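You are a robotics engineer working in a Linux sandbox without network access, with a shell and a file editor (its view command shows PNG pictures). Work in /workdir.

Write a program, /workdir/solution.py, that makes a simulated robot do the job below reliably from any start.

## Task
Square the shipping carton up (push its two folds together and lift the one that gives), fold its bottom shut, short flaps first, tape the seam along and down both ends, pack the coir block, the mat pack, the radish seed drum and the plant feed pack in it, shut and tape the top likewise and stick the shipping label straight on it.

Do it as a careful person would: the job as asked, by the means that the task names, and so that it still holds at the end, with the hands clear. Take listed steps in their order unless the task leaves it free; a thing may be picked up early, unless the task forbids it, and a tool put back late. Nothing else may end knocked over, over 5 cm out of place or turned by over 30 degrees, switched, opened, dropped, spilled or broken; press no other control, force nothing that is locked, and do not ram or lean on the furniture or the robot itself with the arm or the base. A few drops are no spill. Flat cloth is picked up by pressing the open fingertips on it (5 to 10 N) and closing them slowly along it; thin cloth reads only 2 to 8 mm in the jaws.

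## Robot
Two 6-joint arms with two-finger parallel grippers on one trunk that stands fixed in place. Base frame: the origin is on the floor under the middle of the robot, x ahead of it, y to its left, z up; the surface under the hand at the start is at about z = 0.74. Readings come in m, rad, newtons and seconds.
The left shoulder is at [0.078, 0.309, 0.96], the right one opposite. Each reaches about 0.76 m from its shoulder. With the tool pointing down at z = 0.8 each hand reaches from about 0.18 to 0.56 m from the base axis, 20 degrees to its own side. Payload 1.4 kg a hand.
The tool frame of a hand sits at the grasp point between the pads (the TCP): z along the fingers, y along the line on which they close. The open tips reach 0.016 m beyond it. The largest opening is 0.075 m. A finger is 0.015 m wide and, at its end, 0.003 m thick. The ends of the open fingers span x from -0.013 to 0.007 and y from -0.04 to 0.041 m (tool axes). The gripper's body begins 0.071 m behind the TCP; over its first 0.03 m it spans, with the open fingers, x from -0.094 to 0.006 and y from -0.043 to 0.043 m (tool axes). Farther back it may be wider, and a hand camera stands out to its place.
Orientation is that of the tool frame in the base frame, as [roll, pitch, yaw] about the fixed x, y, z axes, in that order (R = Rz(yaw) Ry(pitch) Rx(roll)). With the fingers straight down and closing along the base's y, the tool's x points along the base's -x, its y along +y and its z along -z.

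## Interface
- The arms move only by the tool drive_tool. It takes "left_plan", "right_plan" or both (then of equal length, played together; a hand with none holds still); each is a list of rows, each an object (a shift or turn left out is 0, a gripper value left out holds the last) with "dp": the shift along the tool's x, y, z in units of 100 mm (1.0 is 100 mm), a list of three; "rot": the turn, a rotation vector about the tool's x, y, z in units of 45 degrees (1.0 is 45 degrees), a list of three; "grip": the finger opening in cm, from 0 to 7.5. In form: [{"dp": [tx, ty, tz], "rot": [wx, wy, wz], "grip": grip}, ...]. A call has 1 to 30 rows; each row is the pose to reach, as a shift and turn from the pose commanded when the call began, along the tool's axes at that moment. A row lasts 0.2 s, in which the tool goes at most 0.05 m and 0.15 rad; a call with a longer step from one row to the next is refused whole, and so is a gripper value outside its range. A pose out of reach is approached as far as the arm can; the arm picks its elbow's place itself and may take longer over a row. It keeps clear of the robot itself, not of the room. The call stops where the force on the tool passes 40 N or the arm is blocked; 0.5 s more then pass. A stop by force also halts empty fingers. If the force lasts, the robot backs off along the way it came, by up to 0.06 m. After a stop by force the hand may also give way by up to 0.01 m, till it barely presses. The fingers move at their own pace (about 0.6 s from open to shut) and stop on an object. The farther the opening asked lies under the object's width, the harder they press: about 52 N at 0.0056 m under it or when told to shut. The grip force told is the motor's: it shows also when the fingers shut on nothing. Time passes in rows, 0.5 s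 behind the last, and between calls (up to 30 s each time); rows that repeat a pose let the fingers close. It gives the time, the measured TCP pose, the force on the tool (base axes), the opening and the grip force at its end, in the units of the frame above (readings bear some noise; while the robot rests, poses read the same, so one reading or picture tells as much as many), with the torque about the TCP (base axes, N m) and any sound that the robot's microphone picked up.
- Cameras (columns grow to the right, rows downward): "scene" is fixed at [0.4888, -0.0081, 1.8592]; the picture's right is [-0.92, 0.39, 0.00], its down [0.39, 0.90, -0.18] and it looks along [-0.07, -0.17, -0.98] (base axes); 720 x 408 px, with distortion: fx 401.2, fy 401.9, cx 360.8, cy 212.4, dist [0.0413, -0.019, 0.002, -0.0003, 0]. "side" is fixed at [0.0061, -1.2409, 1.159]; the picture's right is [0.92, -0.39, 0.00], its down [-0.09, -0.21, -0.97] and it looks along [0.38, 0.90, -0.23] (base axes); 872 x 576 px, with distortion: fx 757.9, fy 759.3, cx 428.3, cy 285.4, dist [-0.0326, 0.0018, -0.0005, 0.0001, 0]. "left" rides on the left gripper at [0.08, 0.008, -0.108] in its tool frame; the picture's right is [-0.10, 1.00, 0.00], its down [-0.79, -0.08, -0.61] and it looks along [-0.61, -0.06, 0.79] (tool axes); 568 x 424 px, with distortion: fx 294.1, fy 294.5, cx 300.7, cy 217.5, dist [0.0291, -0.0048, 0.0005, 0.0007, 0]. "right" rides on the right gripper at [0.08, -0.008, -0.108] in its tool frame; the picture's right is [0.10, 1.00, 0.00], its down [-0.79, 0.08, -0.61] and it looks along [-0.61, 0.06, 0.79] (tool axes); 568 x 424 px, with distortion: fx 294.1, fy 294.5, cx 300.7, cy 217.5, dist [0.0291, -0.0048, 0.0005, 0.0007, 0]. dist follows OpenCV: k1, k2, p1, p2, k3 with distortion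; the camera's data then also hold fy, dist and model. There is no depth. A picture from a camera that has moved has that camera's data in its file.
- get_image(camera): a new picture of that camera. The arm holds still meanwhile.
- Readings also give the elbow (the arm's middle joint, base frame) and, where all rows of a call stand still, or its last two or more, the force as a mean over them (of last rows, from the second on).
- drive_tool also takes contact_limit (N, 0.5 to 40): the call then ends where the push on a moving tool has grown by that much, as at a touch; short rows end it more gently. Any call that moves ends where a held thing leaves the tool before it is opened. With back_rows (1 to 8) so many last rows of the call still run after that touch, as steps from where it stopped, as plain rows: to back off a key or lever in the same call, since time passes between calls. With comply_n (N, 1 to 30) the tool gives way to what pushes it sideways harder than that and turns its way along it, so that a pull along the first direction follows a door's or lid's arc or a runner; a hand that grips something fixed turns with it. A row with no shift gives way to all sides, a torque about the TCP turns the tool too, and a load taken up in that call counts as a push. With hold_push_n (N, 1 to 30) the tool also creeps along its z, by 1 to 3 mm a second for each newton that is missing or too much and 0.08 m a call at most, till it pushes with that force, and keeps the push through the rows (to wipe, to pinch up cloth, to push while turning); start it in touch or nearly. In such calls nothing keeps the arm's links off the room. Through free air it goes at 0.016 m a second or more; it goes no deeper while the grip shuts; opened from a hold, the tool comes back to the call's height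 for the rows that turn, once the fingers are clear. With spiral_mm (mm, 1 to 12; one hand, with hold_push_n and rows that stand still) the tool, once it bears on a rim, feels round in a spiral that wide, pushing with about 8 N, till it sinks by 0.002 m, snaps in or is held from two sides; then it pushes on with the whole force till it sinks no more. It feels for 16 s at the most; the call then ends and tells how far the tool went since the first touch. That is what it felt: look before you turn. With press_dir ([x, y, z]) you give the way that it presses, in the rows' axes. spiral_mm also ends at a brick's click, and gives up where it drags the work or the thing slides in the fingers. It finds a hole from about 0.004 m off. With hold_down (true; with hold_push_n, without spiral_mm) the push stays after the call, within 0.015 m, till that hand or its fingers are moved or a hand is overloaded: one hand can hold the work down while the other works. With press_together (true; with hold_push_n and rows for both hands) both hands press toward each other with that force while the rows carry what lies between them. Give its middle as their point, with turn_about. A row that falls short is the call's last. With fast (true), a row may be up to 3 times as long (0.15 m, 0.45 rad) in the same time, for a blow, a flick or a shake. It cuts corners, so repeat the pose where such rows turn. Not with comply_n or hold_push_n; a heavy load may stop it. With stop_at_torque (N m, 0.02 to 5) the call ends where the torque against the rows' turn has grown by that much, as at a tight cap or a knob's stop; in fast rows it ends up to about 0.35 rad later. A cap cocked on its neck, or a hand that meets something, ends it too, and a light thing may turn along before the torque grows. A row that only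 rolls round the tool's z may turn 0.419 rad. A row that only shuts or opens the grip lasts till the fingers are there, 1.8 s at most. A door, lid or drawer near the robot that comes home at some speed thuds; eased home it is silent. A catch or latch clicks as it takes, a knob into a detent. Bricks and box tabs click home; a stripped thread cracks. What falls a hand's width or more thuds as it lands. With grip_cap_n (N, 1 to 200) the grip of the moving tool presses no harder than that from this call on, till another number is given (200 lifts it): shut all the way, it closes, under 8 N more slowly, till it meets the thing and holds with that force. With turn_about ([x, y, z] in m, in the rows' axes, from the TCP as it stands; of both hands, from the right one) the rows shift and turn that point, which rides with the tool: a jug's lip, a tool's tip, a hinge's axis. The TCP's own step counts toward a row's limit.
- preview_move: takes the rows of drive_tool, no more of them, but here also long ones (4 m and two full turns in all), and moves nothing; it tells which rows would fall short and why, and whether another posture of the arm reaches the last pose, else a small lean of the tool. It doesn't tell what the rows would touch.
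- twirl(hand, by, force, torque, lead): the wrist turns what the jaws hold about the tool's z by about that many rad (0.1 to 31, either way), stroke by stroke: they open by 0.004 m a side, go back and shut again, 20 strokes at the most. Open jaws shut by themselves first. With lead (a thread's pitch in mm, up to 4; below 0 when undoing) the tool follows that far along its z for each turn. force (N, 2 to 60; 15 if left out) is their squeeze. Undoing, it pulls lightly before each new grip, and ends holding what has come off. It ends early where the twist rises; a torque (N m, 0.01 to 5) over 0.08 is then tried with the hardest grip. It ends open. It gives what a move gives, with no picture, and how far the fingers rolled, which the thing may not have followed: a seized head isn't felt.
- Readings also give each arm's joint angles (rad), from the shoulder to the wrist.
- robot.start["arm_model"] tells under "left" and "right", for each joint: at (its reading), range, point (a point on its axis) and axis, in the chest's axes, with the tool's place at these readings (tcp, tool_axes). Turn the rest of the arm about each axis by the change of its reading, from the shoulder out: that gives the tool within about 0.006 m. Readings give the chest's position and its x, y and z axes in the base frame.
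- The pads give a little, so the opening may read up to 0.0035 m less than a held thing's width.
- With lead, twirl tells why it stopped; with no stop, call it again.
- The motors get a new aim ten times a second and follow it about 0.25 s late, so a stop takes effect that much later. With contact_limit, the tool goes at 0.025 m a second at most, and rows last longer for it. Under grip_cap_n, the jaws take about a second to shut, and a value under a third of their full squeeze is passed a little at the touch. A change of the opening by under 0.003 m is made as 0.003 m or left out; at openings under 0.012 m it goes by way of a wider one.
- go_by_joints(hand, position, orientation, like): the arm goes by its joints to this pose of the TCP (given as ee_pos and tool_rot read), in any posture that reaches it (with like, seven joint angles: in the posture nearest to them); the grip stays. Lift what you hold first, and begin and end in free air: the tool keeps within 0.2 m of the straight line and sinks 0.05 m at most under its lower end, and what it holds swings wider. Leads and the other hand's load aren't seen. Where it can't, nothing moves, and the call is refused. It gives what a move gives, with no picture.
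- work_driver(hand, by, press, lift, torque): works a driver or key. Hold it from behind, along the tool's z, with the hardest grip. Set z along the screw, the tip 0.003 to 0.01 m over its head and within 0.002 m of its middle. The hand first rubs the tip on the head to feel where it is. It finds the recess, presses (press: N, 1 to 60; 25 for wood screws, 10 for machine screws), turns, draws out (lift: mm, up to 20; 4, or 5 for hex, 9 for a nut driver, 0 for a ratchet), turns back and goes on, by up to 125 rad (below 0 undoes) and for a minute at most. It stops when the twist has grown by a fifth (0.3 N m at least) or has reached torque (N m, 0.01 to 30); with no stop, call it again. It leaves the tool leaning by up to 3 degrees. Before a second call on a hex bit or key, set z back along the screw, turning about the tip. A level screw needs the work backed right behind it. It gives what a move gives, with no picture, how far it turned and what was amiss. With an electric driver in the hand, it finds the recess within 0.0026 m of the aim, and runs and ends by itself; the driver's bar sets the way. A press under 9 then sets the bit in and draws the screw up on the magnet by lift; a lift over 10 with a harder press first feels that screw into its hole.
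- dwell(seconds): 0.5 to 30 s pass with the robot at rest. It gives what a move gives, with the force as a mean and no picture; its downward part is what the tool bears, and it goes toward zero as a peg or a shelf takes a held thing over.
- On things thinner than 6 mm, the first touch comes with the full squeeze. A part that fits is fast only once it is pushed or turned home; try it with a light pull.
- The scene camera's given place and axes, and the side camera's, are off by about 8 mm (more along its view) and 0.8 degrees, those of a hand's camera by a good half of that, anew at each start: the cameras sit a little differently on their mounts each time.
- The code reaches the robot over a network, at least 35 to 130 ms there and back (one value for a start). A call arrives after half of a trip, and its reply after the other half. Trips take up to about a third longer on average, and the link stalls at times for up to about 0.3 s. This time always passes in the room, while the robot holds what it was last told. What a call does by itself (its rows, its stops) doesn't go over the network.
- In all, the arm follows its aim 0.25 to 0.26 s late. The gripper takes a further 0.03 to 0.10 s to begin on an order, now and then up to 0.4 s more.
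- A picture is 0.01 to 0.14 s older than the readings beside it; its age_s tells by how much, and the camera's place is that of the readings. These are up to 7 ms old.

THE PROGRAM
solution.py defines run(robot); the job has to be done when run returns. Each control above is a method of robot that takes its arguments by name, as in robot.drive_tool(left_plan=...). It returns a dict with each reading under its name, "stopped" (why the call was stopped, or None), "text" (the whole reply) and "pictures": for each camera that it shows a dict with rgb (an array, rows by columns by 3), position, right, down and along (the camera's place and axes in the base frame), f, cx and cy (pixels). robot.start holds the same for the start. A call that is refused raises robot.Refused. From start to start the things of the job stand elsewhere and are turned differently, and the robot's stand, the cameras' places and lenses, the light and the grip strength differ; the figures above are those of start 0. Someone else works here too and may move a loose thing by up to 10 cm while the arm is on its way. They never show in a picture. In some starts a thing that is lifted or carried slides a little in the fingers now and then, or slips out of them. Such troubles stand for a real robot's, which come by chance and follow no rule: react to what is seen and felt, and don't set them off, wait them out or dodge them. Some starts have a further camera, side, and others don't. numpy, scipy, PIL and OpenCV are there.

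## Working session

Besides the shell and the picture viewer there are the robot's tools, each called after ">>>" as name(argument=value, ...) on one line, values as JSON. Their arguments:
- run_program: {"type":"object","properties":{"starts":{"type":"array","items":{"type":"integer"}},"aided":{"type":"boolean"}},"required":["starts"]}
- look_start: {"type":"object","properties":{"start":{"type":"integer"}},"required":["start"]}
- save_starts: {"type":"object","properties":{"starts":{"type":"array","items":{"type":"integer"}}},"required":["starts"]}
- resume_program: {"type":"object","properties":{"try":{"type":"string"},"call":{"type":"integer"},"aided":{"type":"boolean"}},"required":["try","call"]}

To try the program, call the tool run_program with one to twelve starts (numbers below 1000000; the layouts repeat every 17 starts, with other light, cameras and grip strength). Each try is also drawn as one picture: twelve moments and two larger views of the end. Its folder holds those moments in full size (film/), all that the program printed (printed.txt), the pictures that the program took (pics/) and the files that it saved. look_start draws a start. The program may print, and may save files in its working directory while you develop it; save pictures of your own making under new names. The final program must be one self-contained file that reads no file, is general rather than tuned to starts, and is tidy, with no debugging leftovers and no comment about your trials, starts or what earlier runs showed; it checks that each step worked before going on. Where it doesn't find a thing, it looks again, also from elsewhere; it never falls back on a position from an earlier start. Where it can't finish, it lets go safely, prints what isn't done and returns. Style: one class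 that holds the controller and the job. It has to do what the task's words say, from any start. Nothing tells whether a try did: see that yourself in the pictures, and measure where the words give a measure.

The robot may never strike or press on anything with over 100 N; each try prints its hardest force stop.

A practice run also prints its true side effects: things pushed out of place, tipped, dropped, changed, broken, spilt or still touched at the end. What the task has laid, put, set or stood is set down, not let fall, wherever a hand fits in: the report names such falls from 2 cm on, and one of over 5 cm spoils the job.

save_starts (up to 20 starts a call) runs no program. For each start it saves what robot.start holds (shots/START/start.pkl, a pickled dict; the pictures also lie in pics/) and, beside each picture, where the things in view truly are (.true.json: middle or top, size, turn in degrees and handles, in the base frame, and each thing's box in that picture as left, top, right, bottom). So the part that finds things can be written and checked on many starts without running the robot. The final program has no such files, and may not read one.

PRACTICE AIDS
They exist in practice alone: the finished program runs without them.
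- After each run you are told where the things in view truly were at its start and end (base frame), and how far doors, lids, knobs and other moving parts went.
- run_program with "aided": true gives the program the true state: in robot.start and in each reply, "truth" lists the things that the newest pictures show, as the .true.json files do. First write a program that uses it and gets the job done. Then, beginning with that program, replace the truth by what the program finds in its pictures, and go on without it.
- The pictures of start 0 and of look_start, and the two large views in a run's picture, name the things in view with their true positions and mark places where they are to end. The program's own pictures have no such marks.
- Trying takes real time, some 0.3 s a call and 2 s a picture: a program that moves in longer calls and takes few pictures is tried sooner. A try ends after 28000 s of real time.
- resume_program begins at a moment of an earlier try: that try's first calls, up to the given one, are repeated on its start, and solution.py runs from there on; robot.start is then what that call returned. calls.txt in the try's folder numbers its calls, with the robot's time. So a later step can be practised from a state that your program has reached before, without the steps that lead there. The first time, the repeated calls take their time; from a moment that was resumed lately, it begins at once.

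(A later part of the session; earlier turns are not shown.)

```bash
cd /workdir && cat src/30_control.py
```

```text
# ---------------------------------------------------------------- the robot and its job

class Packer:
    """The controller of both arms, and the job."""

    def __init__(self, robot):
        self.robot = robot
        self.reading = robot.start
        self.rehearsal = None
        self.arms = {}
        for hand in SIDE:
            self.arms[hand] = Record(
                q=self.joints(hand), command=self.read_pose(hand), in_step=True, lag=FRICTION_LAG.copy(),
                slack=np.zeros(6), bias=np.zeros(6), error=np.zeros(13), grip=robot.start[hand + "_finger_gap"],
                push=ZERO, contact=TIP, load=None, weight=0.0, weight_at=ZERO, held=np.zeros((0, 4)))
        self.table, self.table_z = None, 0.74
        self.things, self.zones = {}, {}
        self.mounts = {camera: np.zeros(6) for camera in ("left", "right", "scene")}
        self.lenses = {}
        self.first_view = [self.view(camera, robot.start["pictures"][camera]) for camera in self.mounts][-1]
        self.work = self.gun_home = self.missed = self.label = None
        self.heard, self.tape_force = "", 7.5
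        self.taped, self.fallen, self.packed, self.tries, self.seed = set(), set(), {}, Counter(), 0

    # ------------------------------------------------------------ readings

    def read_pose(self, hand):
        R = Rotation.from_euler("xyz", self.reading[hand + "_tool_rot"]).as_matrix()
        return np.array(self.reading[hand + "_ee_pos"], float), R

    def joints(self, hand):
        return self.arms[hand].q if self.rehearsal else inverse(*self.read_pose(hand), hand)[0]

    def pose(self, hand):
        """Where the tool is."""
        return Way(*true_forward(self.joints(hand), hand, self.arms[hand].error))

    def tip(self, hand):
        pose = self.pose(hand)
        return pose.p + pose.R @ TIP

    def aim(self, hand):
        """Where the tool was last told to be."""
        arm = self.arms[hand]
        return Way(*true_forward(arm.q, hand, arm.error), arm.grip, arm.push)

    def gap(self, hand):
        return self.arms[hand].grip if self.rehearsal else self.reading[hand + "_finger_gap"]

    # ------------------------------------------------------------ motion

    def spring_offset(self, hand, q, push):
        """How far the soft joints must be driven past q to bear the load and give the push."""
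        arm = self.arms[hand]
        torque = joint_torques(q, hand, arm.weight_at, arm.weight * Z) if arm.weight else 0
        return (torque + (joint_torques(q, hand, arm.contact, push) if np.any(push) else 0)) / STIFFNESS

    def move(self, speed=0.12, joints=False, hold=0, **ways):
        """Moves one or both hands through their ways, in straight lines or by the joints."""
        ways = {hand: way if isinstance(way, list) else [way] for hand, way in ways.items()}
        legs = max(map(len, ways.values()))
        for hand, given in ways.items():
            ways[hand] = [self.aim(hand)]
            for way in given + given[-1:] * (legs - len(given)):
                ways[hand].append(way if way.grip is not None else way._replace(grip=ways[hand][-1].grip))

        def state(hand, at):
            leg, error = min(int(at), legs - 1), self.arms[hand].error
            (a, b), part = ways[hand][leg:leg + 2], at - leg
            if joints:
                q, room = true_inverse(b.p, b.R, hand, error)
                first = true_inverse(a.p, a.R, hand, error)[0] if leg else self.arms[hand].q
                q = first + part * (q - first)
            else:
                q, room = true_inverse(a.p + part * (b.p - a.p), a.R @ spin(part * unspin(a.R.T @ b.R)), hand, error)
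            if room < -0.03:
                raise Trouble(f"the {hand} hand cannot reach that far")
            return q, a.grip + part * (b.grip - a.grip), a.push + part * (b.push - a.push)

        if self.rehearsal:
            return self.imagine({hand: [state(hand, leg + 1) for leg in range(legs)] for hand in ways})
        marks, spans = np.linspace(0, legs, 4 * legs + 1), 0.01
        for hand in ways:
            q = np.array([q + self.spring_offset(hand, q, push) / 2 for q, _, push in (state(hand, m) for m in marks)])
            p, R = forward(q, hand)
            turns = np.maximum(norm(unspin(np.swapaxes(R[:-1], 1, 2) @ R[1:])), np.abs(np.diff(q, axis=0)).max(1) / 1.5)
            spans = np.maximum(spans, np.maximum(norm(np.diff(p, axis=0)) / speed, turns / min(0.62, 0.2 + 3 * speed)))
        times = np.r_[0, np.cumsum(spans)]
        pace = np.r_[0.6, np.ones(max(0, int(np.ceil(times[-1] / 0.2 - 1.6)))), 0.7, 0.3, np.zeros(hold)]
        steps = np.interp(np.cumsum(pace) / pace.sum() * times[-1], times, marks)
        self.play({hand: [state(hand, at) for at in steps] for hand in ways})

    def play(self, states, **options):
        """Drives through rows of (joint angles, grip, push), leading each joint by its friction."""
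        if self.rehearsal:
            return self.imagine(states)
        paths = {hand: [] for hand in states}
        for row in zip(*states.values()):
            ends, cuts = {}, 1
            for hand, (q, grip, push) in zip(states, row):
                arm = self.arms[hand]
                arm.slack = np.clip(arm.slack + np.clip((q - arm.q) / (0.15 * DEG), -1.2, 1.2), -1, 1)
                arm.bias = arm.bias * np.exp(-np.abs(q - arm.q).max() / 0.3)
                lead = q + arm.slack * arm.lag + arm.bias + self.spring_offset(hand, q, push)
                p, R = forward(np.clip(lead, Q_LOW + vec(0, 0, 0.3, 0, 0, 0) + 0.01, Q_HIGH - 0.01), hand)
                p0, R0 = (paths[hand] or [arm.command])[-1][:2]
                turn = unspin(R0.T @ R)
                ends[hand] = p0, R0, p - p0, turn, None if grip == arm.grip and not options else grip
                cuts = max(cuts, int(max(norm(p - p0) / 0.049, norm(turn) / 0.146)) + 1)
                arm.q, arm.grip, arm.push = q, grip, push
            for hand, (p, R, shift, turn, grip) in ends.items():
                paths[hand] += [(p + shift * k / cuts, R @ spin(turn * k / cuts), grip) for k in range(1, cuts + 1)]
        count = max(map(len, paths.values()))
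        for chunk in np.array_split(np.arange(count), -(-count // 30)):
            self.send({hand: [path[k] for k in chunk] for hand, path in paths.items()}, options)

    def send(self, paths, options):
        plans = {}
        for hand, path in paths.items():
            p0, R0 = self.arms[hand].command
            plans[hand + "_plan"] = [
                {"dp": (R0.T @ (p - p0) * 10).tolist(), "rot": (unspin(R0.T @ R) / (45 * DEG)).tolist(),
                 **({} if grip is None else {"grip": float(np.clip(100 * grip, 0, 7.5))})} for p, R, grip in path]
        try:
            self.reading = self.robot.drive_tool(**plans, **options)
        except self.robot.Refused as refusal:
            raise Trouble(f"a move was refused: {refusal}") from None
        self.heard += str(self.reading.get("heard", ""))
        fault = self.reading["stopped"] or next((key for key in self.reading if "out of reach" in key), None)
        for hand, path in paths.items():
            self.arms[hand].command = path[-1][:2]
        if not fault:
            return
        for hand, arm in self.arms.items():
            stopped = hand in paths or f"({hand} hand)" in fault
            arm.in_step = stopped and "measured one" in fault
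            if stopped:
                arm.command, arm.q = self.read_pose(hand), self.joints(hand)
                arm.slack, arm.bias, arm.push = np.zeros(6), np.zeros(6), ZERO
        raise Trouble(f"a move was cut short: {fault}")

    def resync(self, hand):
        """After a stop, makes the robot's commanded pose a known one again. Needs free air."""
        arm = self.arms[hand]
        p, R = forward(arm.q, hand)
        try:
            self.reading = self.robot.go_by_joints(hand=hand, position=p.tolist(), like=np.insert(arm.q, 2, 0).tolist(),
                                                   orientation=Rotation.from_matrix(R).as_euler("xyz").tolist())
        except self.robot.Refused:
            return
        arm.command, arm.in_step = (p, R), not self.reading["stopped"]

    def settle(self, *hands):
        """Takes out what the joints of free hands still lag behind."""
        for hand in hands:
            arm = self.arms[hand]
            miss = arm.q - self.joints(hand)
            way = np.sign(miss) * (np.abs(miss) > 0.12 * DEG)
            arm.bias = arm.bias + miss * (way * arm.slack > 0.9)
            arm.slack = np.where(way != 0, way, arm.slack)
        self.play({hand: [(self.arms[hand].q, self.arms[hand].grip, self.arms[hand].push)] * 2 for hand in hands})

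    def shift(self, hand, by, speed=0.12, push=ZERO, grip=None):
        aim = self.aim(hand)
        self.move(speed, **{hand: Way(aim.p + by, aim.R, grip, push)})

    def set_grip(self, hand, opening, force=200):
        """Opens or shuts the fingers; whether they then hold something is for the caller to check."""
        arm = self.arms[hand]
        with suppress(Trouble):
            self.play({hand: [(arm.q, opening, arm.push)]}, grip_cap_n=force)

    def wait(self, seconds):
        if not self.rehearsal:
            self.reading = self.robot.dwell(seconds=seconds)

    # ------------------------------------------------------------ planning

    def rehearse(self, steps, choice, cost=0.0):
        """Goes through steps in thought, on a table without the goods. Tells how awkward they are and what they sweep."""
        twin = copy(self)
        twin.arms, twin.things = deepcopy(self.arms), {name: thing for name, thing in self.things.items() if name not in GOODS}
        twin.rehearsal = run = Record(room=1, gap=1, apart=1, balls=[], boxes=[], carton=self.things["carton"], choice=choice)
        steps(twin, choice)
        balls = np.vstack(run.balls)
        lack = np.maximum(1 - vec(run.room / 0.15, run.gap / 0.015, run.apart / 0.015), 0)
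        return changed(run, cost=cost + 5 * lack @ lack, balls=balls[balls[:, 2] - balls[:, 3] < self.table_z + 0.08])

    def imagine(self, states):
        run = self.rehearsal
        for hand, rows in states.items():
            arm = self.arms[hand]
            q = np.array([row[0] for row in rows])
            arm.q, arm.grip, arm.push = rows[-1]
            balls = self.balls(hand, q)
            run.room = min(run.room, true_inverse(*true_forward(q, hand, arm.error), hand, arm.error)[1].min())
            run.gap = min(run.gap, self.clearance(hand, balls, ignore=("table", "carton", "gun", "arm")).min())
            run.balls.append(balls.reshape(-1, 4))
        run.apart = min(run.apart, ball_gap(self.balls("left"), self.balls("right")))
        self.imagine_carton()

    def imagine_carton(self):
        run, carton = self.rehearsal, self.things["carton"]
        if carton is run.carton:
            return
        run.carton, boxes = carton, solid(carton)
        points = np.vstack([lattice(box, 5) for box in boxes])
        run.gap = min(run.gap, self.inside_table(carton.p) - 0.05 - 0.03 * abs(carton.R[2, 1]) + max(points[:, 2].min() - self.table_z, 0),
                      *[box_distance(points, box).min() for box in ROBOT_BODY + solid(self.things["feeder"]) + solid(self.things["leaflet"])])
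        run.boxes += boxes

    def note(self, name, *stages):
        """Keeps track of the poses that a thing goes through."""
        for stage in stages:
            self.things[name] = stage
            if self.rehearsal:
                self.imagine_carton()

    def zone_gap(self, points):
        """How far points are from what the steps to come will sweep."""
        gap = np.ones(points.shape[:-1])
        for zone in self.zones.values():
            for box in zone.boxes:
                gap = np.minimum(gap, box_distance(points, box))
            for ball in zone.balls:
                gap = np.minimum(gap, norm(points - ball[:3]) - ball[3])
        return gap

    def free_room(self, points, ignore):
        boxes = [box for name, thing in self.things.items() if name not in ignore for box in solid(thing)]
        return np.min([self.zone_gap(points), self.inside_table(points), *[box_distance(points, box) for box in boxes]], 0)

    def inside_table(self, points):
        return (TABLE / 2 - np.abs((points - self.table.p) @ self.table.R)[..., :2]).min(-1)

    def balls(self, hand, q=None, grip=None):
        """Balls that fill an arm and what it holds; those of the fingers and of the held thing come last."""
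        arm = self.arms[hand]
        local = link_balls(hand, self.gap(hand) if grip is None else grip)
        local[-1] = np.vstack([local[-1], arm.held])
        parts = []
        q = inverse(*true_forward(arm.q if q is None else q, hand, arm.error), hand)[0]
        for (origin, R), part in zip(links(q, hand), local):
            centres = origin[..., None, :] + part[:, :3] @ np.swapaxes(R, -1, -2)
            parts.append(np.concatenate([centres, np.broadcast_to(part[:, 3:], centres[..., :1].shape)], -1))
        return np.concatenate(parts, -2)

    def clearance(self, hand, balls, touch=(), ignore=(), extra=()):
        """Gap to the surroundings. The fingers and what they hold may meet the things named in touch."""
        centres, radii = balls[..., :3], balls[..., 3]
        blunt = balls.shape[-2] - FINGER_BALLS - len(self.arms[hand].held)
        gaps = [(box_distance(centres[..., 5:, :], box) - radii[..., 5:]).min(-1) - 0.005 for box in ROBOT_BODY]
        if "table" not in ignore:
            gaps.append((centres[..., 2] - radii - self.table_z)[..., :blunt if "table" in touch else None].min(-1) + 0.005)
        solids = [(box, name in touch) for name, thing in self.things.items() if name not in ignore
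                  for box in solid(thing)] + [(box, True) for box in extra]
        for box, touched in solids:
            some = slice(5, blunt if touched else None)
            gaps.append((box_distance(centres[..., some, :], box) - radii[..., some]).min(-1))
        if "arm" not in ignore:
            gaps.append(ball_gap(balls, self.balls(OTHER[hand])) - 0.01)
        return np.min(gaps, 0)

    def rate(self, hand, p, R, grip=0.0, cost=0.0, touch=(), ignore=(), extra=None, ample=0.03, spare=0.3):
        """Costs of candidate runs of tool poses (candidates by steps); extra holds further boxes for each step."""
        p, R = np.broadcast_to(p, R.shape[:-1]), R
        q, room = true_inverse(p, R, hand, self.arms[hand].error)
        room = room.min(1) - (np.abs(np.diff(q, axis=1)).max((1, 2), initial=0) > 1.5)
        cost = cost + 4 * np.maximum(1 - room / spare, 0) ** 2
        keep = np.flatnonzero(room > 0.03)
        if not len(keep):
            raise Trouble(f"no pose of the {hand} hand reaches there")
        keep = keep[np.argsort(cost[keep])[:600]]
        balls = self.balls(hand, q[keep], grip)
        if extra is None:
            gap = self.clearance(hand, balls, touch, ignore).min(1)
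        else:
            gap = np.min([self.clearance(hand, balls[:, k], touch, ignore, more) for k, more in enumerate(extra)], 0)
        cost = cost[keep] + 6 * np.maximum(1 - gap / ample, 0) ** 2
        return [Record(index=keep[k], cost=cost[k], gap=gap[k], room=room[keep[k]], balls=balls[k],
                       ways=[Way(*pose) for pose in zip(p[keep[k]], R[keep[k]])]) for k in np.argsort(cost)[:60]]

    def easer(self, hand, ways, pitches, skews=(0,), tilts=(0,)):
        """A function that turns poses about the fingertips, as little as the arm needs to get through the given ones."""
        skew, tilt, pitch = grid(skews, tilts, pitches)
        before, after = rot(Z, skew), rot(X, tilt) @ rot(Y, pitch)
        R = before[:, None] @ np.array([way.R for way in ways]) @ after[:, None]
        k = self.rate(hand, np.array([way.p + way.R @ TIP for way in ways]) - R @ TIP, R, ways[0].grip,
                      (skew ** 2 + tilt ** 2 + pitch ** 2 / 2) / 20 ** 2, ignore=("table", "carton", "arm"), ample=0.02, spare=0.2)[0].index
        return lambda way: by_tip(way.p + way.R @ TIP, before[k] @ way.R @ after[k], way.grip, way.push)

    def route(self, hand, goal, grip):
        """Joint angles on a clear way to the goal."""
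        start, random = self.arms[hand].q, np.random.default_rng(self.seed)
        ends = self.clearance(hand, self.balls(hand, np.array([start, goal]), grip))

        def clear(q, want):
            need = np.minimum(*(gap - 0.004 + want * norm(q - end) for gap, end in zip(ends, (start, goal))))
            return self.clearance(hand, self.balls(hand, q, grip)) > np.minimum(need, want)

        def passable(a, b, want):
            return clear(np.linspace(a, b, 4 + int(np.abs(b - a).max() / 0.07)), want).all()

        for want in (0.03, 0.02, 0.008):
            if passable(start, goal, want):
                return [goal]
            vias = start + random.uniform(-0.4, 1.4, (500, 1)).clip(0, 1) * (goal - start)
            vias = vias + random.uniform(0.08, 0.6, (500, 1)) * random.normal(vec(0, -0.9, 0, 0, 0, 0), 0.8, (500, 6))
            vias = np.clip(vias, Q_LOW + vec(0.1, 0.1, 0.5, 0.1, 0.1, 0.1), Q_HIGH - 0.1)
            p, R = forward(vias, hand)
            vias = vias[(p[:, 0] > 0.05) & (np.abs(p[:, 1]) < 0.75) & (p[:, 2] < 1.35) & (norm(inverse(p, R, hand)[0] - vias) < 0.01)]
            nodes = np.vstack([start, goal, vias[clear(vias, want)][:150]])
            lengths, checked = norm((nodes[:, None] - nodes) * vec(1, 1, 1, 0.7, 0.7, 0.7)) + 0.2, set()
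            for _ in range(400):
                before, path = dijkstra(lengths, indices=1, return_predecessors=True)[1], [0]
                while path[-1] > 1 or len(path) == 1:
                    path.append(before[path[-1]])
                if path[-1] < 0:
                    break
                for a, b in sorted(set(zip(path, path[1:])) - checked, key=min):
                    if not passable(nodes[a], nodes[b], want):
                        lengths[a, b] = lengths[b, a] = np.inf
                        break
                    checked.add((a, b))
                else:
                    return list(nodes[path[1:]])
        raise Trouble(f"no clear way for the {hand} hand")

    def travel(self, **goals):
        """Brings one hand, or one after the other, through free air to a pose."""
        for hand, goal in goals.items():
            arm = self.arms[hand]
            q, room = true_inverse(goal.p, goal.R, hand, arm.error)
            if room < 0:
                raise Trouble(f"the {hand} hand cannot reach that far")
            if not arm.in_step:
                self.resync(hand)
            route = [q] if self.rehearsal else self.route(hand, q, max(self.gap(hand), goal.grip or 0))
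            ways = [Way(*true_forward(via, hand, arm.error)) for via in route[:-1]] + [goal]
            self.move(0.21, joints=True, **{hand: ways})

    def make_way(self, hand, balls):
        if ball_gap(self.balls(hand), balls).min() < 0.08:
            self.stow(hand, outward=20)

    def stow(self, *hands, outward=75):
        """Folds arms away to their sides."""
        for hand in hands:
            q = vec(-outward * DEG, -0.35, 2.0, 0.9, np.pi / 2, 0)
            if np.abs(q - self.arms[hand].q).max() > 0.05:
                self.travel(**{hand: Way(*true_forward(q, hand, self.arms[hand].error))})
```

```bash
cd /workdir && cat src/60_carton.py
```

```text
    # ------------------------------------------------------------ squaring and turning the carton

    def lay_out(self, goal):
        """Presses on the flat carton and slides it toward where both hands can square it. A wide turn has to wait till it is there."""
        carton, parts, runs = self.things["carton"], vec(0, 0, 0.25, 0.5, 0.75, 1, 1), {}
        turn = wrap(heading(goal.R[:, 0]) - heading(carton.R[:, 0]))
        turn *= abs(turn) < 70 or norm(goal.p - carton.p) < 0.1
        places = carton.p + parts[:, None] * (goal.p - carton.p)
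        for hand, side in SIDE.items():
            tips = places + 0.1 * side * rot(Z, (parts - 0.5) * turn)[..., 1] + vec(0.042, *[0.007] * 5, 0.042)[:, None] * Z
            outward, (tilt, roll) = heading(tips - arm_foot(hand)), grid(range(0, 86, 5), range(-90, 91, 45))
            R = leaning(outward, tilt[:, None], outward + roll[:, None])
            runs[hand] = self.rate(hand, tips - R @ TIP, R, 0.0, ((tilt - 15) / 40) ** 2 + (roll / 90) ** 2,
                                   ("table",), ("carton", "arm"), spare=0.15)[0].ways
        self.travel(**{hand: run[0]._replace(grip=0.0) for hand, run in runs.items()})
        self.confirm("carton", *SIDE)
        self.move(0.05, **{hand: [run[1], run[1]._replace(push=-9 * Z)] for hand, run in runs.items()})
        self.move(0.06, **{hand: [b._replace(push=3 * unit(b.p - a.p) - 9 * Z) for a, b in zip(run[1:], run[2:-1])]
                           for hand, run in runs.items()})
        self.move(0.06, **{hand: run[-2:] + [self.raised(hand, run[-1], 0.03)] for hand, run in runs.items()})
        self.note("carton", *[changed(carton, p=p, R=rot(Z, part * turn) @ carton.R) for p, part in zip(places, parts) if part])

    def square_up(self, keen=True):
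        """Pushes the two folds together, lifts the one that gives, and bends the creases far enough to stay square.

        The fold gives most easily to a fingertip at the very crease (keen); the finger's flank needs more force, but less aim.
        """
        carton = self.things["carton"]
        u, yaw, first = carton.R[:, 0], heading(carton.R[:, 0]), float(carton.angle) if carton.angle > 5 else 2
        stopper, lifter = ("left", "right") if yaw < 0 else ("right", "left")
        fold = vec(*carton.p[:2], self.table_z + CARD) - ((LENGTH + WIDTH * cos(first)) / 2 + 0.01) * u
        roll, rest, rise, start = wrap(yaw + 90, 180), fold - 0.003 * u, 0.001 if keen else -0.003, max(first, 30)

        def corner(angle):
            return fold + (LENGTH + WIDTH * cos(angle)) * u + WIDTH * sin(angle) * Z

        def opened(angle):
            return changed(carton, angle=angle, p=(fold + corner(angle)) / 2)

        def stop(angle, push=ZERO, off=ZERO):
            return by_tip(rest + off, leaning(yaw, 30 + angle / 7, roll), 0.0, push)

        def astride(angle, push=ZERO, off=ZERO):
            """One finger lies on the back wall, the other pushes the corner."""
            tilt = np.interp(angle, (10, 45, 110, 150), (12, 26, 28, 15))
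            R, drop = leaning(yaw, -tilt, roll) @ rot(Y, -min(angle / 3, 15)), 0.06 * sin(tilt)
            beyond = max(-drop * sin(tilt) / cos(tilt), (CARD - (drop - CARD) * cos(angle)) / sin(angle))
            point = corner(angle) + (beyond - 0.03 * cos(tilt)) * u + (CARD - drop / 2) * Z - TIP_RADIUS * R[:, 2]
            return by_tip(point + off, R, 0.06, push)

        def beside(angle, push=ZERO, off=ZERO):
            R = leaning(yaw, -22 if keen else 3, roll) @ rot(Y, -min(angle / 3, 15))
            return by_tip(corner(angle) + (0.003 + angle / 15000) * u + (rise - angle / 15000) * Z + off, R, 0.0, push)

        def go(speed, stops=(), lifts=(), hold=0):
            ways = {stopper: list(map(ease_stop, stops)), lifter: list(map(ease_lift, lifts))}
            self.move(speed, hold=hold, **{hand: some for hand, some in ways.items() if some})

        def bend(hold, angles, down=0.0, speed=0.05):
            forces = [np.clip(280 / angle, 4, 26) * unit(fold - corner(angle)) for angle in angles]
            go(speed, [stop(angle, -0.9 * (f @ u) * u - 4 * Z) for angle, f in zip(angles, forces)],
               [hold(angle, f - down * angle / 100 * Z) for angle, f in zip(angles, forces)])

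        ease_stop = self.easer(stopper, [stop(2, off=0.05 * Z), stop(104)], range(-25, 1, 5))
        ease_lift = self.easer(lifter, [beside(2, off=0.05 * Z + 0.025 * u), beside(90), astride(90), astride(136)], range(-15, 1, 5))
        self.travel(**{stopper: ease_stop(stop(first, off=0.05 * (Z - sin(first) * u))),
                       lifter: ease_lift(beside(first, off=0.05 * Z + 0.025 * u) if first < start else astride(start, off=0.04 * (u + Z)))})
        self.confirm("carton", *SIDE)
        go(0.05, [stop(first, off=0.008 * Z)])
        for sink in (0.004, 0.003, 0.002):
            rest = self.tip(stopper) - sink * Z
            go(0.05, [stop(first, -4 * Z)])
        if keen and first < 5:
            go(0.05, lifts=[beside(2, -force * Z, 0.025 * u - force / 1500 * Z) for force in (0, 4.5)])
            height = self.tip(lifter)[2] + 0.0095
            rise = height - corner(2)[2]
            for off in np.linspace(0.024, 0.004, 6):
                go(0.04, lifts=[beside(2, off=off * u)])
                rise += 0.7 * (height - self.tip(lifter)[2])
        elif first < start:
            go(0.05, lifts=[beside(first - 1, off=0.025 * u)])
        fold += ((rest - fold) @ u + 0.003) * u
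        if first < start:
            go(0.04, [stop(first, 4 * u - 5 * Z)], [beside(first), beside(first, -9 * u)])
            if (self.pose(lifter).p - self.aim(lifter).p) @ u < -0.015:
                raise Trouble("the fingers have missed the fold")
            bend(beside, [first])
            bend(beside, [max(first, 11)], speed=0.02)
            bend(beside, [angle for angle in (15, 20, 30, 45, 60, 75, 90, 104) if angle > first])
            self.wait(6)
            go(0.1, [stop(2, -2 * Z)], [beside(angle, off=off * u) for angle, off in ((90, 0), (75, 0), (60, 0), (45, 0.003), (35, 0.03))])
            go(0.1, lifts=[beside(35, off=0.03 * u + 0.07 * Z), astride(55, off=0.03 * (u + Z))], hold=2)
        go(0.06, lifts=[astride(start + 8, off=0.022 * u), astride(start, off=0.014 * u)])
        bend(astride, np.linspace(start, 100, 7), 4)
        go(0.1, [stop(60, off=0.05 * Z - 0.025 * u)])
        self.note("carton", *map(opened, (30, 50, 110)))
        self.stow(stopper, outward=35)
        go(0.05, lifts=[astride(angle, -u - 5 * Z) for angle in (112, 124, 136)])
        self.wait(15)
        go(0.06, lifts=[astride(angle, off=off * (u + Z)) for angle, off in ((130, 0), (110, 0.003), (95, 0.006), (85, 0.012), (80, 0.04))])
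        self.note("carton", *map(opened, (135, 85)))

    def carry_carton(self, end, spot, yaw):
        """Takes the carton by a long flap of one end and stands it, with that end up, at a spot or as nearly so as a hand can."""
        carton = self.things["carton"]
        opening, plates = end * carton.R[:, 1], carton_plates(carton)
        points = np.vstack([lattice(plate) for plate in plates.values()])
        axis, tip = unit(np.cross(opening, Z)), np.arccos(min(opening[2], 1)) / DEG

        def plan(choice):
            (ease, hand, wall, turn), stages = choice, []
            shift, turn = spot + 0.03 * ease * unit(arm_foot(hand)[:2] - spot) - carton.p[:2], turn + SIDE[hand] * min(30 * ease, 40)
            lifts = vec(0, 0.01, 0.015, 0.015, 0.012, 0, -0.002) + tip / 90 * vec(0, 0.008, 0.015, 0.03, 0.03, 0, 0)
            sags = vec(0, 5, 6, 6, 6, 5, 0) + tip / 90 * vec(13, 7, 3, 2, 1, 1, 0)
            for raised, part, lift, sag in zip((0, 0.3, 0.62, 0.85, 1, 1, 1), (0, 0.1, 0.3, 0.6, 1, 1, 1), lifts, sags):
                R = rot(Z, part * turn) @ rot(axis, raised * tip) @ carton.R
                glide = raised ** 4 * max(lift - 0.012, 0) * unit(R @ plates[wall].centre)
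                p = vec(*carton.p[:2] + part * shift - glide[:2], self.table_z + lift - (points @ R[2]).min())
                stages.append(changed(carton, p=p, R=R, flaps=carton.flaps | {(wall, end): carton.flaps.get((wall, end), 0) - sag}))
            flaps = [placed([carton_plates(stage)[wall, end]], stage.p, stage.R)[0] for stage in stages[:1] + stages + stages[-1:]]
            pitch, flip = (a[:, None] for a in grid(range(-25, 71, 5), (0, 180)))
            slant, aside = -end * cos(flip) * pitch, cos(flip) * np.interp(pitch, (25, 50, 70), (0, 0.03, 0.022))
            along = FLAP / 2 + vec(0.035, *[-0.017] * len(stages), 0.03)
            axes = np.array([flap.axes for flap in flaps])
            p = np.array([flap.centre for flap in flaps]) + apply(axes, end * along[:, None] * Y + aside[..., None] * X)
            p[:, :2] += carton.p - stages[0].p - tip / 9000 * Z
            best = self.rate(hand, p, axes @ rot(Z, slant) @ rot(X, 90 * end) @ rot(Z, flip), 0.04,
                             (slant[:, 0] / 50) ** 2 + abs(turn) / 180 + ease * (1.5 if tip > 45 else 6), ignore=("carton", "arm"))[0]
            return changed(best, hand=hand, stages=stages)

        grasps = list(product(SIDE, [wall for wall in LONG if carton.R[2] @ plates[wall].centre > -0.03],
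                              wrap(yaw - heading(carton.R[:, 0]) + vec(0, 180))))
        best = cheapest(lambda ease: cheapest(plan, [(ease, *grasp) for grasp in grasps]), (0, 1, 3), 2.5)
        log('   carry', best.hand, best.index // 2 * 5 - 25, best.index % 2, best.cost, best.room, best.gap, best.stages[-1].p)
        hand, (before, first, *ways, after) = best.hand, best.ways
        self.make_way(OTHER[hand], best.balls)
        self.travel(**{hand: before._replace(grip=0.04)})
        self.confirm("carton", hand)
        self.move(0.06, **{hand: first})
        self.set_grip(hand, 0)
        if self.gap(hand) < 0.001 and not self.rehearsal:
            raise Trouble("the flap is not in the fingers")
        for way in ways[:-2]:
            self.move(0.1, **{hand: way})
        self.note("carton", *best.stages)
        self.move(0.04, **{hand: ways[-2:]})
        self.set_grip(hand, 0.04)
        self.move(**{hand: after})

    def tumble(self, work, turn=90, twist=0):
        """Squeezes the carton between its long walls and sets it at the work's spot, turned about the line between the hands.

        Two fingertips of the right hand drive it, the left hand is the pivot.
        """
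        carton, parts = self.things["carton"], vec(0, 0, 0.22, 0.5, 0.78, 1, 1)
        yaw = wrap(heading(carton.R[:, 2]) - 45, 180) - 45
        frames = rot(Z, yaw + parts * (work.yaw - yaw))
        turned, across = frames @ rot(Y, parts * turn) @ frames[0].T @ carton.R, frames[..., 1]
        points = np.vstack([lattice(plate) for plate in carton_plates(carton).values()])
        lows = (turned @ points.T)[:, 2].min(1) - vec(0, 0.02, 0.02, 0.02, 0.02, 0.02, -0.002)
        middles = np.c_[carton.p[:2] + parts[:, None] * (work.spot - carton.p[:2]), self.table_z - lows]
        axles, reach = middles + 0.012 * turned[..., 1], (WIDTH / 2 + CARD + TIP_RADIUS) * across
        start, first, last = (a[:, None] for a in grid(range(50, 81, 5), *[range(0, 31, 5)] * 2))
        slant = first + (last - first) * np.linspace(0, 1, len(parts)) ** 3
        R = frames @ rot(Y, start + parts * turn) @ rot(X, twist - 90) @ rot(Y, slant)
        drive = self.rate("right", axles - reach - R @ TIP, R, 0.075, ((slant / 15) ** 2).mean(1), ignore=("carton", "arm"))[0]
        R = leaning(*(a[:, None] for a in grid(range(-90, -40, 10), range(40, 90, 10), range(0, 360, 30))))
        effort, R = (4 * R[:, 0, 1, 1]) ** 2 + (3 * R[:, 0, 1, 0] + 0.6) ** 2, frames @ R
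        pivot = self.rate("left", axles + reach - R @ TIP, R, 0.0, effort, ignore=("carton", "arm"))[0]
        log('turn', start[drive.index], first[drive.index], last[drive.index], drive.cost, pivot.cost)

        def ways(steps, force=0.0, off=0.0):
            return {hand: [Way(way.p + off * out, way.R, grip, -force * out) for way, out in zip(plan.ways, SIDE[hand] * across)][steps]
                    for hand, plan, grip in (("left", pivot, 0.0), ("right", drive, 0.075))}

        self.travel(**{hand: way[0] for hand, way in ways(slice(1), off=0.025).items()})
        self.confirm("carton", *SIDE)
        self.settle(*SIDE)
        self.move(0.04, **ways(slice(1), 12))
        self.move(0.08, **ways(slice(1, 4), 12))
        self.move(0.08, **ways(slice(4, -1), 12))
        self.move(0.05, **ways(slice(-1, None), 12))
        self.move(0.04, **ways(slice(-1, None)))
        self.move(0.06, **ways(slice(-1, None), off=0.025))
        self.note("carton", *[changed(carton, p=p + 0.002 * Z, R=R) for p, R in zip(middles, turned)])

    # ------------------------------------------------------------ folding

    def lid(self):
        """The upper face of the standing carton: its middle, and axes along the seam (away), to its left and up."""
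        carton = self.things["carton"]
        yaw = wrap(heading(carton.R[:, 0]) + 45, 180) - 45
        p, R = carton.p + (HEIGHT + CARD) / 2 * Z, rot(Z, yaw)
        return Record(p=p, R=R, yaw=yaw, end=1 if carton.R[2, 1] > 0 else -1, at=lambda *local: p + R @ vec(*local))

    def wall_toward(self, way):
        carton = self.things["carton"]
        return max(WALLS, key=lambda wall: way @ carton.R @ carton_plates(carton)[wall].axes[:, 2])

    def with_flap(self, wall, angle):
        carton = self.things["carton"]
        return changed(carton, flaps={**carton.flaps, (wall, self.lid().end): angle})

    def on_flap(self, wall, angle, radius=0.055, off=0.0):
        """Where a fingertip is that touches a flap folded by angle, and the way that it pushes."""
        carton, end = self.with_flap(wall, angle), self.lid().end
        flap = placed([carton_plates(carton)[wall, end]], carton.p, carton.R)[0]
        return flap.centre + flap.axes @ vec(0, end * (radius - FLAP / 2), 0.006 + off), -flap.axes[:, 2]

    def fold_pair(self, walls, starts, deepest, force, way_at):
        """Both hands lead opposite flaps round their creases in step, pushing as hard as the card needs."""
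        angles = starts
        for stroke in range(14):
            targets, ways, lags = np.minimum(np.maximum(angles, starts) + (22 if stroke else 12), deepest), {}, []
            for hand, wall, start, angle, target in zip(SIDE, walls, starts, angles, targets):
                push = force * min((target - start) / 25, 1) * self.on_flap(wall, (angle + 2 * target) / 3)[1]
                ways[hand] = way_at(hand, target)._replace(push=push)
            self.move(0.05, **ways)
            for hand, wall, target in zip(SIDE, walls, targets):
                hinge, inward = self.on_flap(wall, 0, 0, -0.006)
                arm = self.on_flap(wall, target)[0] + self.pose(hand).p - ways[hand].p - hinge
                lags.append(target - np.arctan2(arm @ inward, arm[2]) / DEG - 6)
            angles, force = targets - np.mean(lags), np.clip(force + np.clip(np.mean(lags) / 10, -1, 1.5), 2, 16)
            log('   fold', np.round(targets - lags), force)
            if np.ptp(lags) > 30 or angles.max() > deepest + 25:
                raise Trouble("a hand has lost its flap")
            if angles.min() > deepest - max(5, 2.5 * (force - 7)):
                return
        raise Trouble("the flaps do not fold")

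    def fold_flaps(self):
        """Folds the flaps on the left and right and holds them there a while, since the card springs back.

        Each flap starts between open jaws, where the outer pad pushes it without sliding.
        """
        walls = {hand: self.wall_toward(side * Y) for hand, side in SIDE.items()}
        short = walls["left"] in SHORT
        deepest, seconds = (146, 15) if short else (92, 10)
        starts = {hand: self.things["carton"].flaps.get((wall, self.lid().end), 0) for hand, wall in walls.items()}

        def plain(hand, angle, off=0.0, up=0.0):
            inward, side = heading(self.on_flap(walls[hand], 0)[1]), SIDE[hand]
            tilt = np.interp(angle, (100, 150), (18, 3)) if short else np.interp(angle, (15, 50), (18, 48))
            grip = np.interp(angle, (92, 110) if short else (64, 86), (0.04, 0)) * (up < 0.05)
            R = leaning(inward, tilt, inward + 90 * side) @ rot(Y, angle / 12 - 22)
            apart = ZERO if short else 0.015 * min(angle / 45, 1) * rot(Z, inward - 90)[:, 0]
            point = self.on_flap(walls[hand], angle, np.interp(angle, (90, 146), (0.06, 0.054)), off - 0.003)[0]
            return by_tip(point + up * Z - grip / 2 * side * R[:, 1] + apart, R, grip)

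        def way_at(hand, *where):
            return eased[hand](plain(hand, *where))

        eased = {hand: self.easer(hand, [plain(hand, 0, 0.015, 0.045), plain(hand, 50), plain(hand, deepest), plain(hand, deepest / 3, 0, 0.05)],
                                  range(-25, 16, 5), range(-20, 21, 10), range(-10, 11, 5)) for hand in SIDE}
        self.travel(**{hand: way_at(hand, start, 0.015, 0.045) for hand, start in starts.items()})
        self.confirm("carton", *SIDE)
        self.move(0.06, **{hand: way_at(hand, start, 0.015) for hand, start in starts.items()})
        self.fold_pair(walls.values(), vec(*starts.values()), deepest, 4.5 if short else 6.5, way_at)
        self.wait(seconds)
        self.move(0.08, **{hand: [way_at(hand, 0.7 * deepest)._replace(grip=0.0), way_at(hand, deepest / 3, 0, 0.05)] for hand in SIDE})
        for wall in walls.values():
            self.things["carton"] = changed(self.with_flap(wall, 0.6 * deepest), angle=88)

    def spread_flaps(self):
        """Bends the long flaps back from within, since they bar the short ones if they lean inward."""
        carton, ways = self.things["carton"], {}
        for hand, side in SIDE.items():
            wall = max(LONG, key=lambda wall: self.on_flap(wall, 0)[1] @ vec(-side, -side, 0))
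            start = carton.flaps[wall, self.lid().end]
            tips = np.array([self.on_flap(wall, angle, 0.06, off)[0] + up * Z for angle, off, up in
                             ((start, -0.026, 0.045), (start, -0.026, 0), (-16 - start / 4, -0.012, 0), (0, -0.02, 0), (0, -0.02, 0.045))])
            tilt, roll = grid(range(15, 50, 10), range(0, 360, 15))
            R = leaning(-90 * side, tilt[:, None], roll[:, None] + 0 * tips[:, 0])
            ways[hand] = self.rate(hand, tips - R @ TIP, R, 0.0, ((tilt - 35) / 20) ** 2 + sin(roll + 90 * side) ** 2, ("carton",))[0].ways
            ways[hand][2] = ways[hand][2]._replace(push=-3 * self.on_flap(wall, 0)[1])
            self.travel(**{hand: ways[hand][0]._replace(grip=0.0)})
        self.confirm("carton", *SIDE)
        self.move(0.05, **{hand: run[1:3] for hand, run in ways.items()})
        self.wait(8)
        self.move(0.06, **{hand: run[3:] for hand, run in ways.items()})
        for wall in LONG:
            self.things["carton"] = self.with_flap(wall, 0)

    def hold_flaps(self):
        """The left hand presses both long flaps down, one finger on each."""
        lid, carton = self.lid(), self.things["carton"]
        walls = [self.wall_toward(side * lid.R[:, 1]) for side in (1, -1)]
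        start = min(np.mean([carton.flaps[wall, lid.end] for wall in walls]), 60)

        def way_at(angle, force, up=0.0):
            a, b = (self.on_flap(wall, angle, 0.058)[0] for wall in walls)
            return by_tip((a + b) / 2 - 0.03 * lid.R[:, 0] + up * Z, lid.R @ leaning(0, 25, 0), min(norm(a - b) - 0.004, 0.075), -force * Z)

        ways = [way_at(start, 0, 0.03)._replace(grip=0.075)] + [way_at(start + part * (90 - start), 20 * part) for part in np.linspace(0, 1, 4)]
        above, *ways = map(self.easer("left", ways, range(-40, 11, 5), range(-20, 21, 10), range(-10, 11, 5)), ways)
        self.travel(left=above)
        self.confirm("carton", "left")
        self.sight_roller()
        self.move(0.04, left=ways)
        self.things["carton"] = changed(carton, flaps=carton.flaps | {(wall, lid.end): 90 for wall in WALLS})
```

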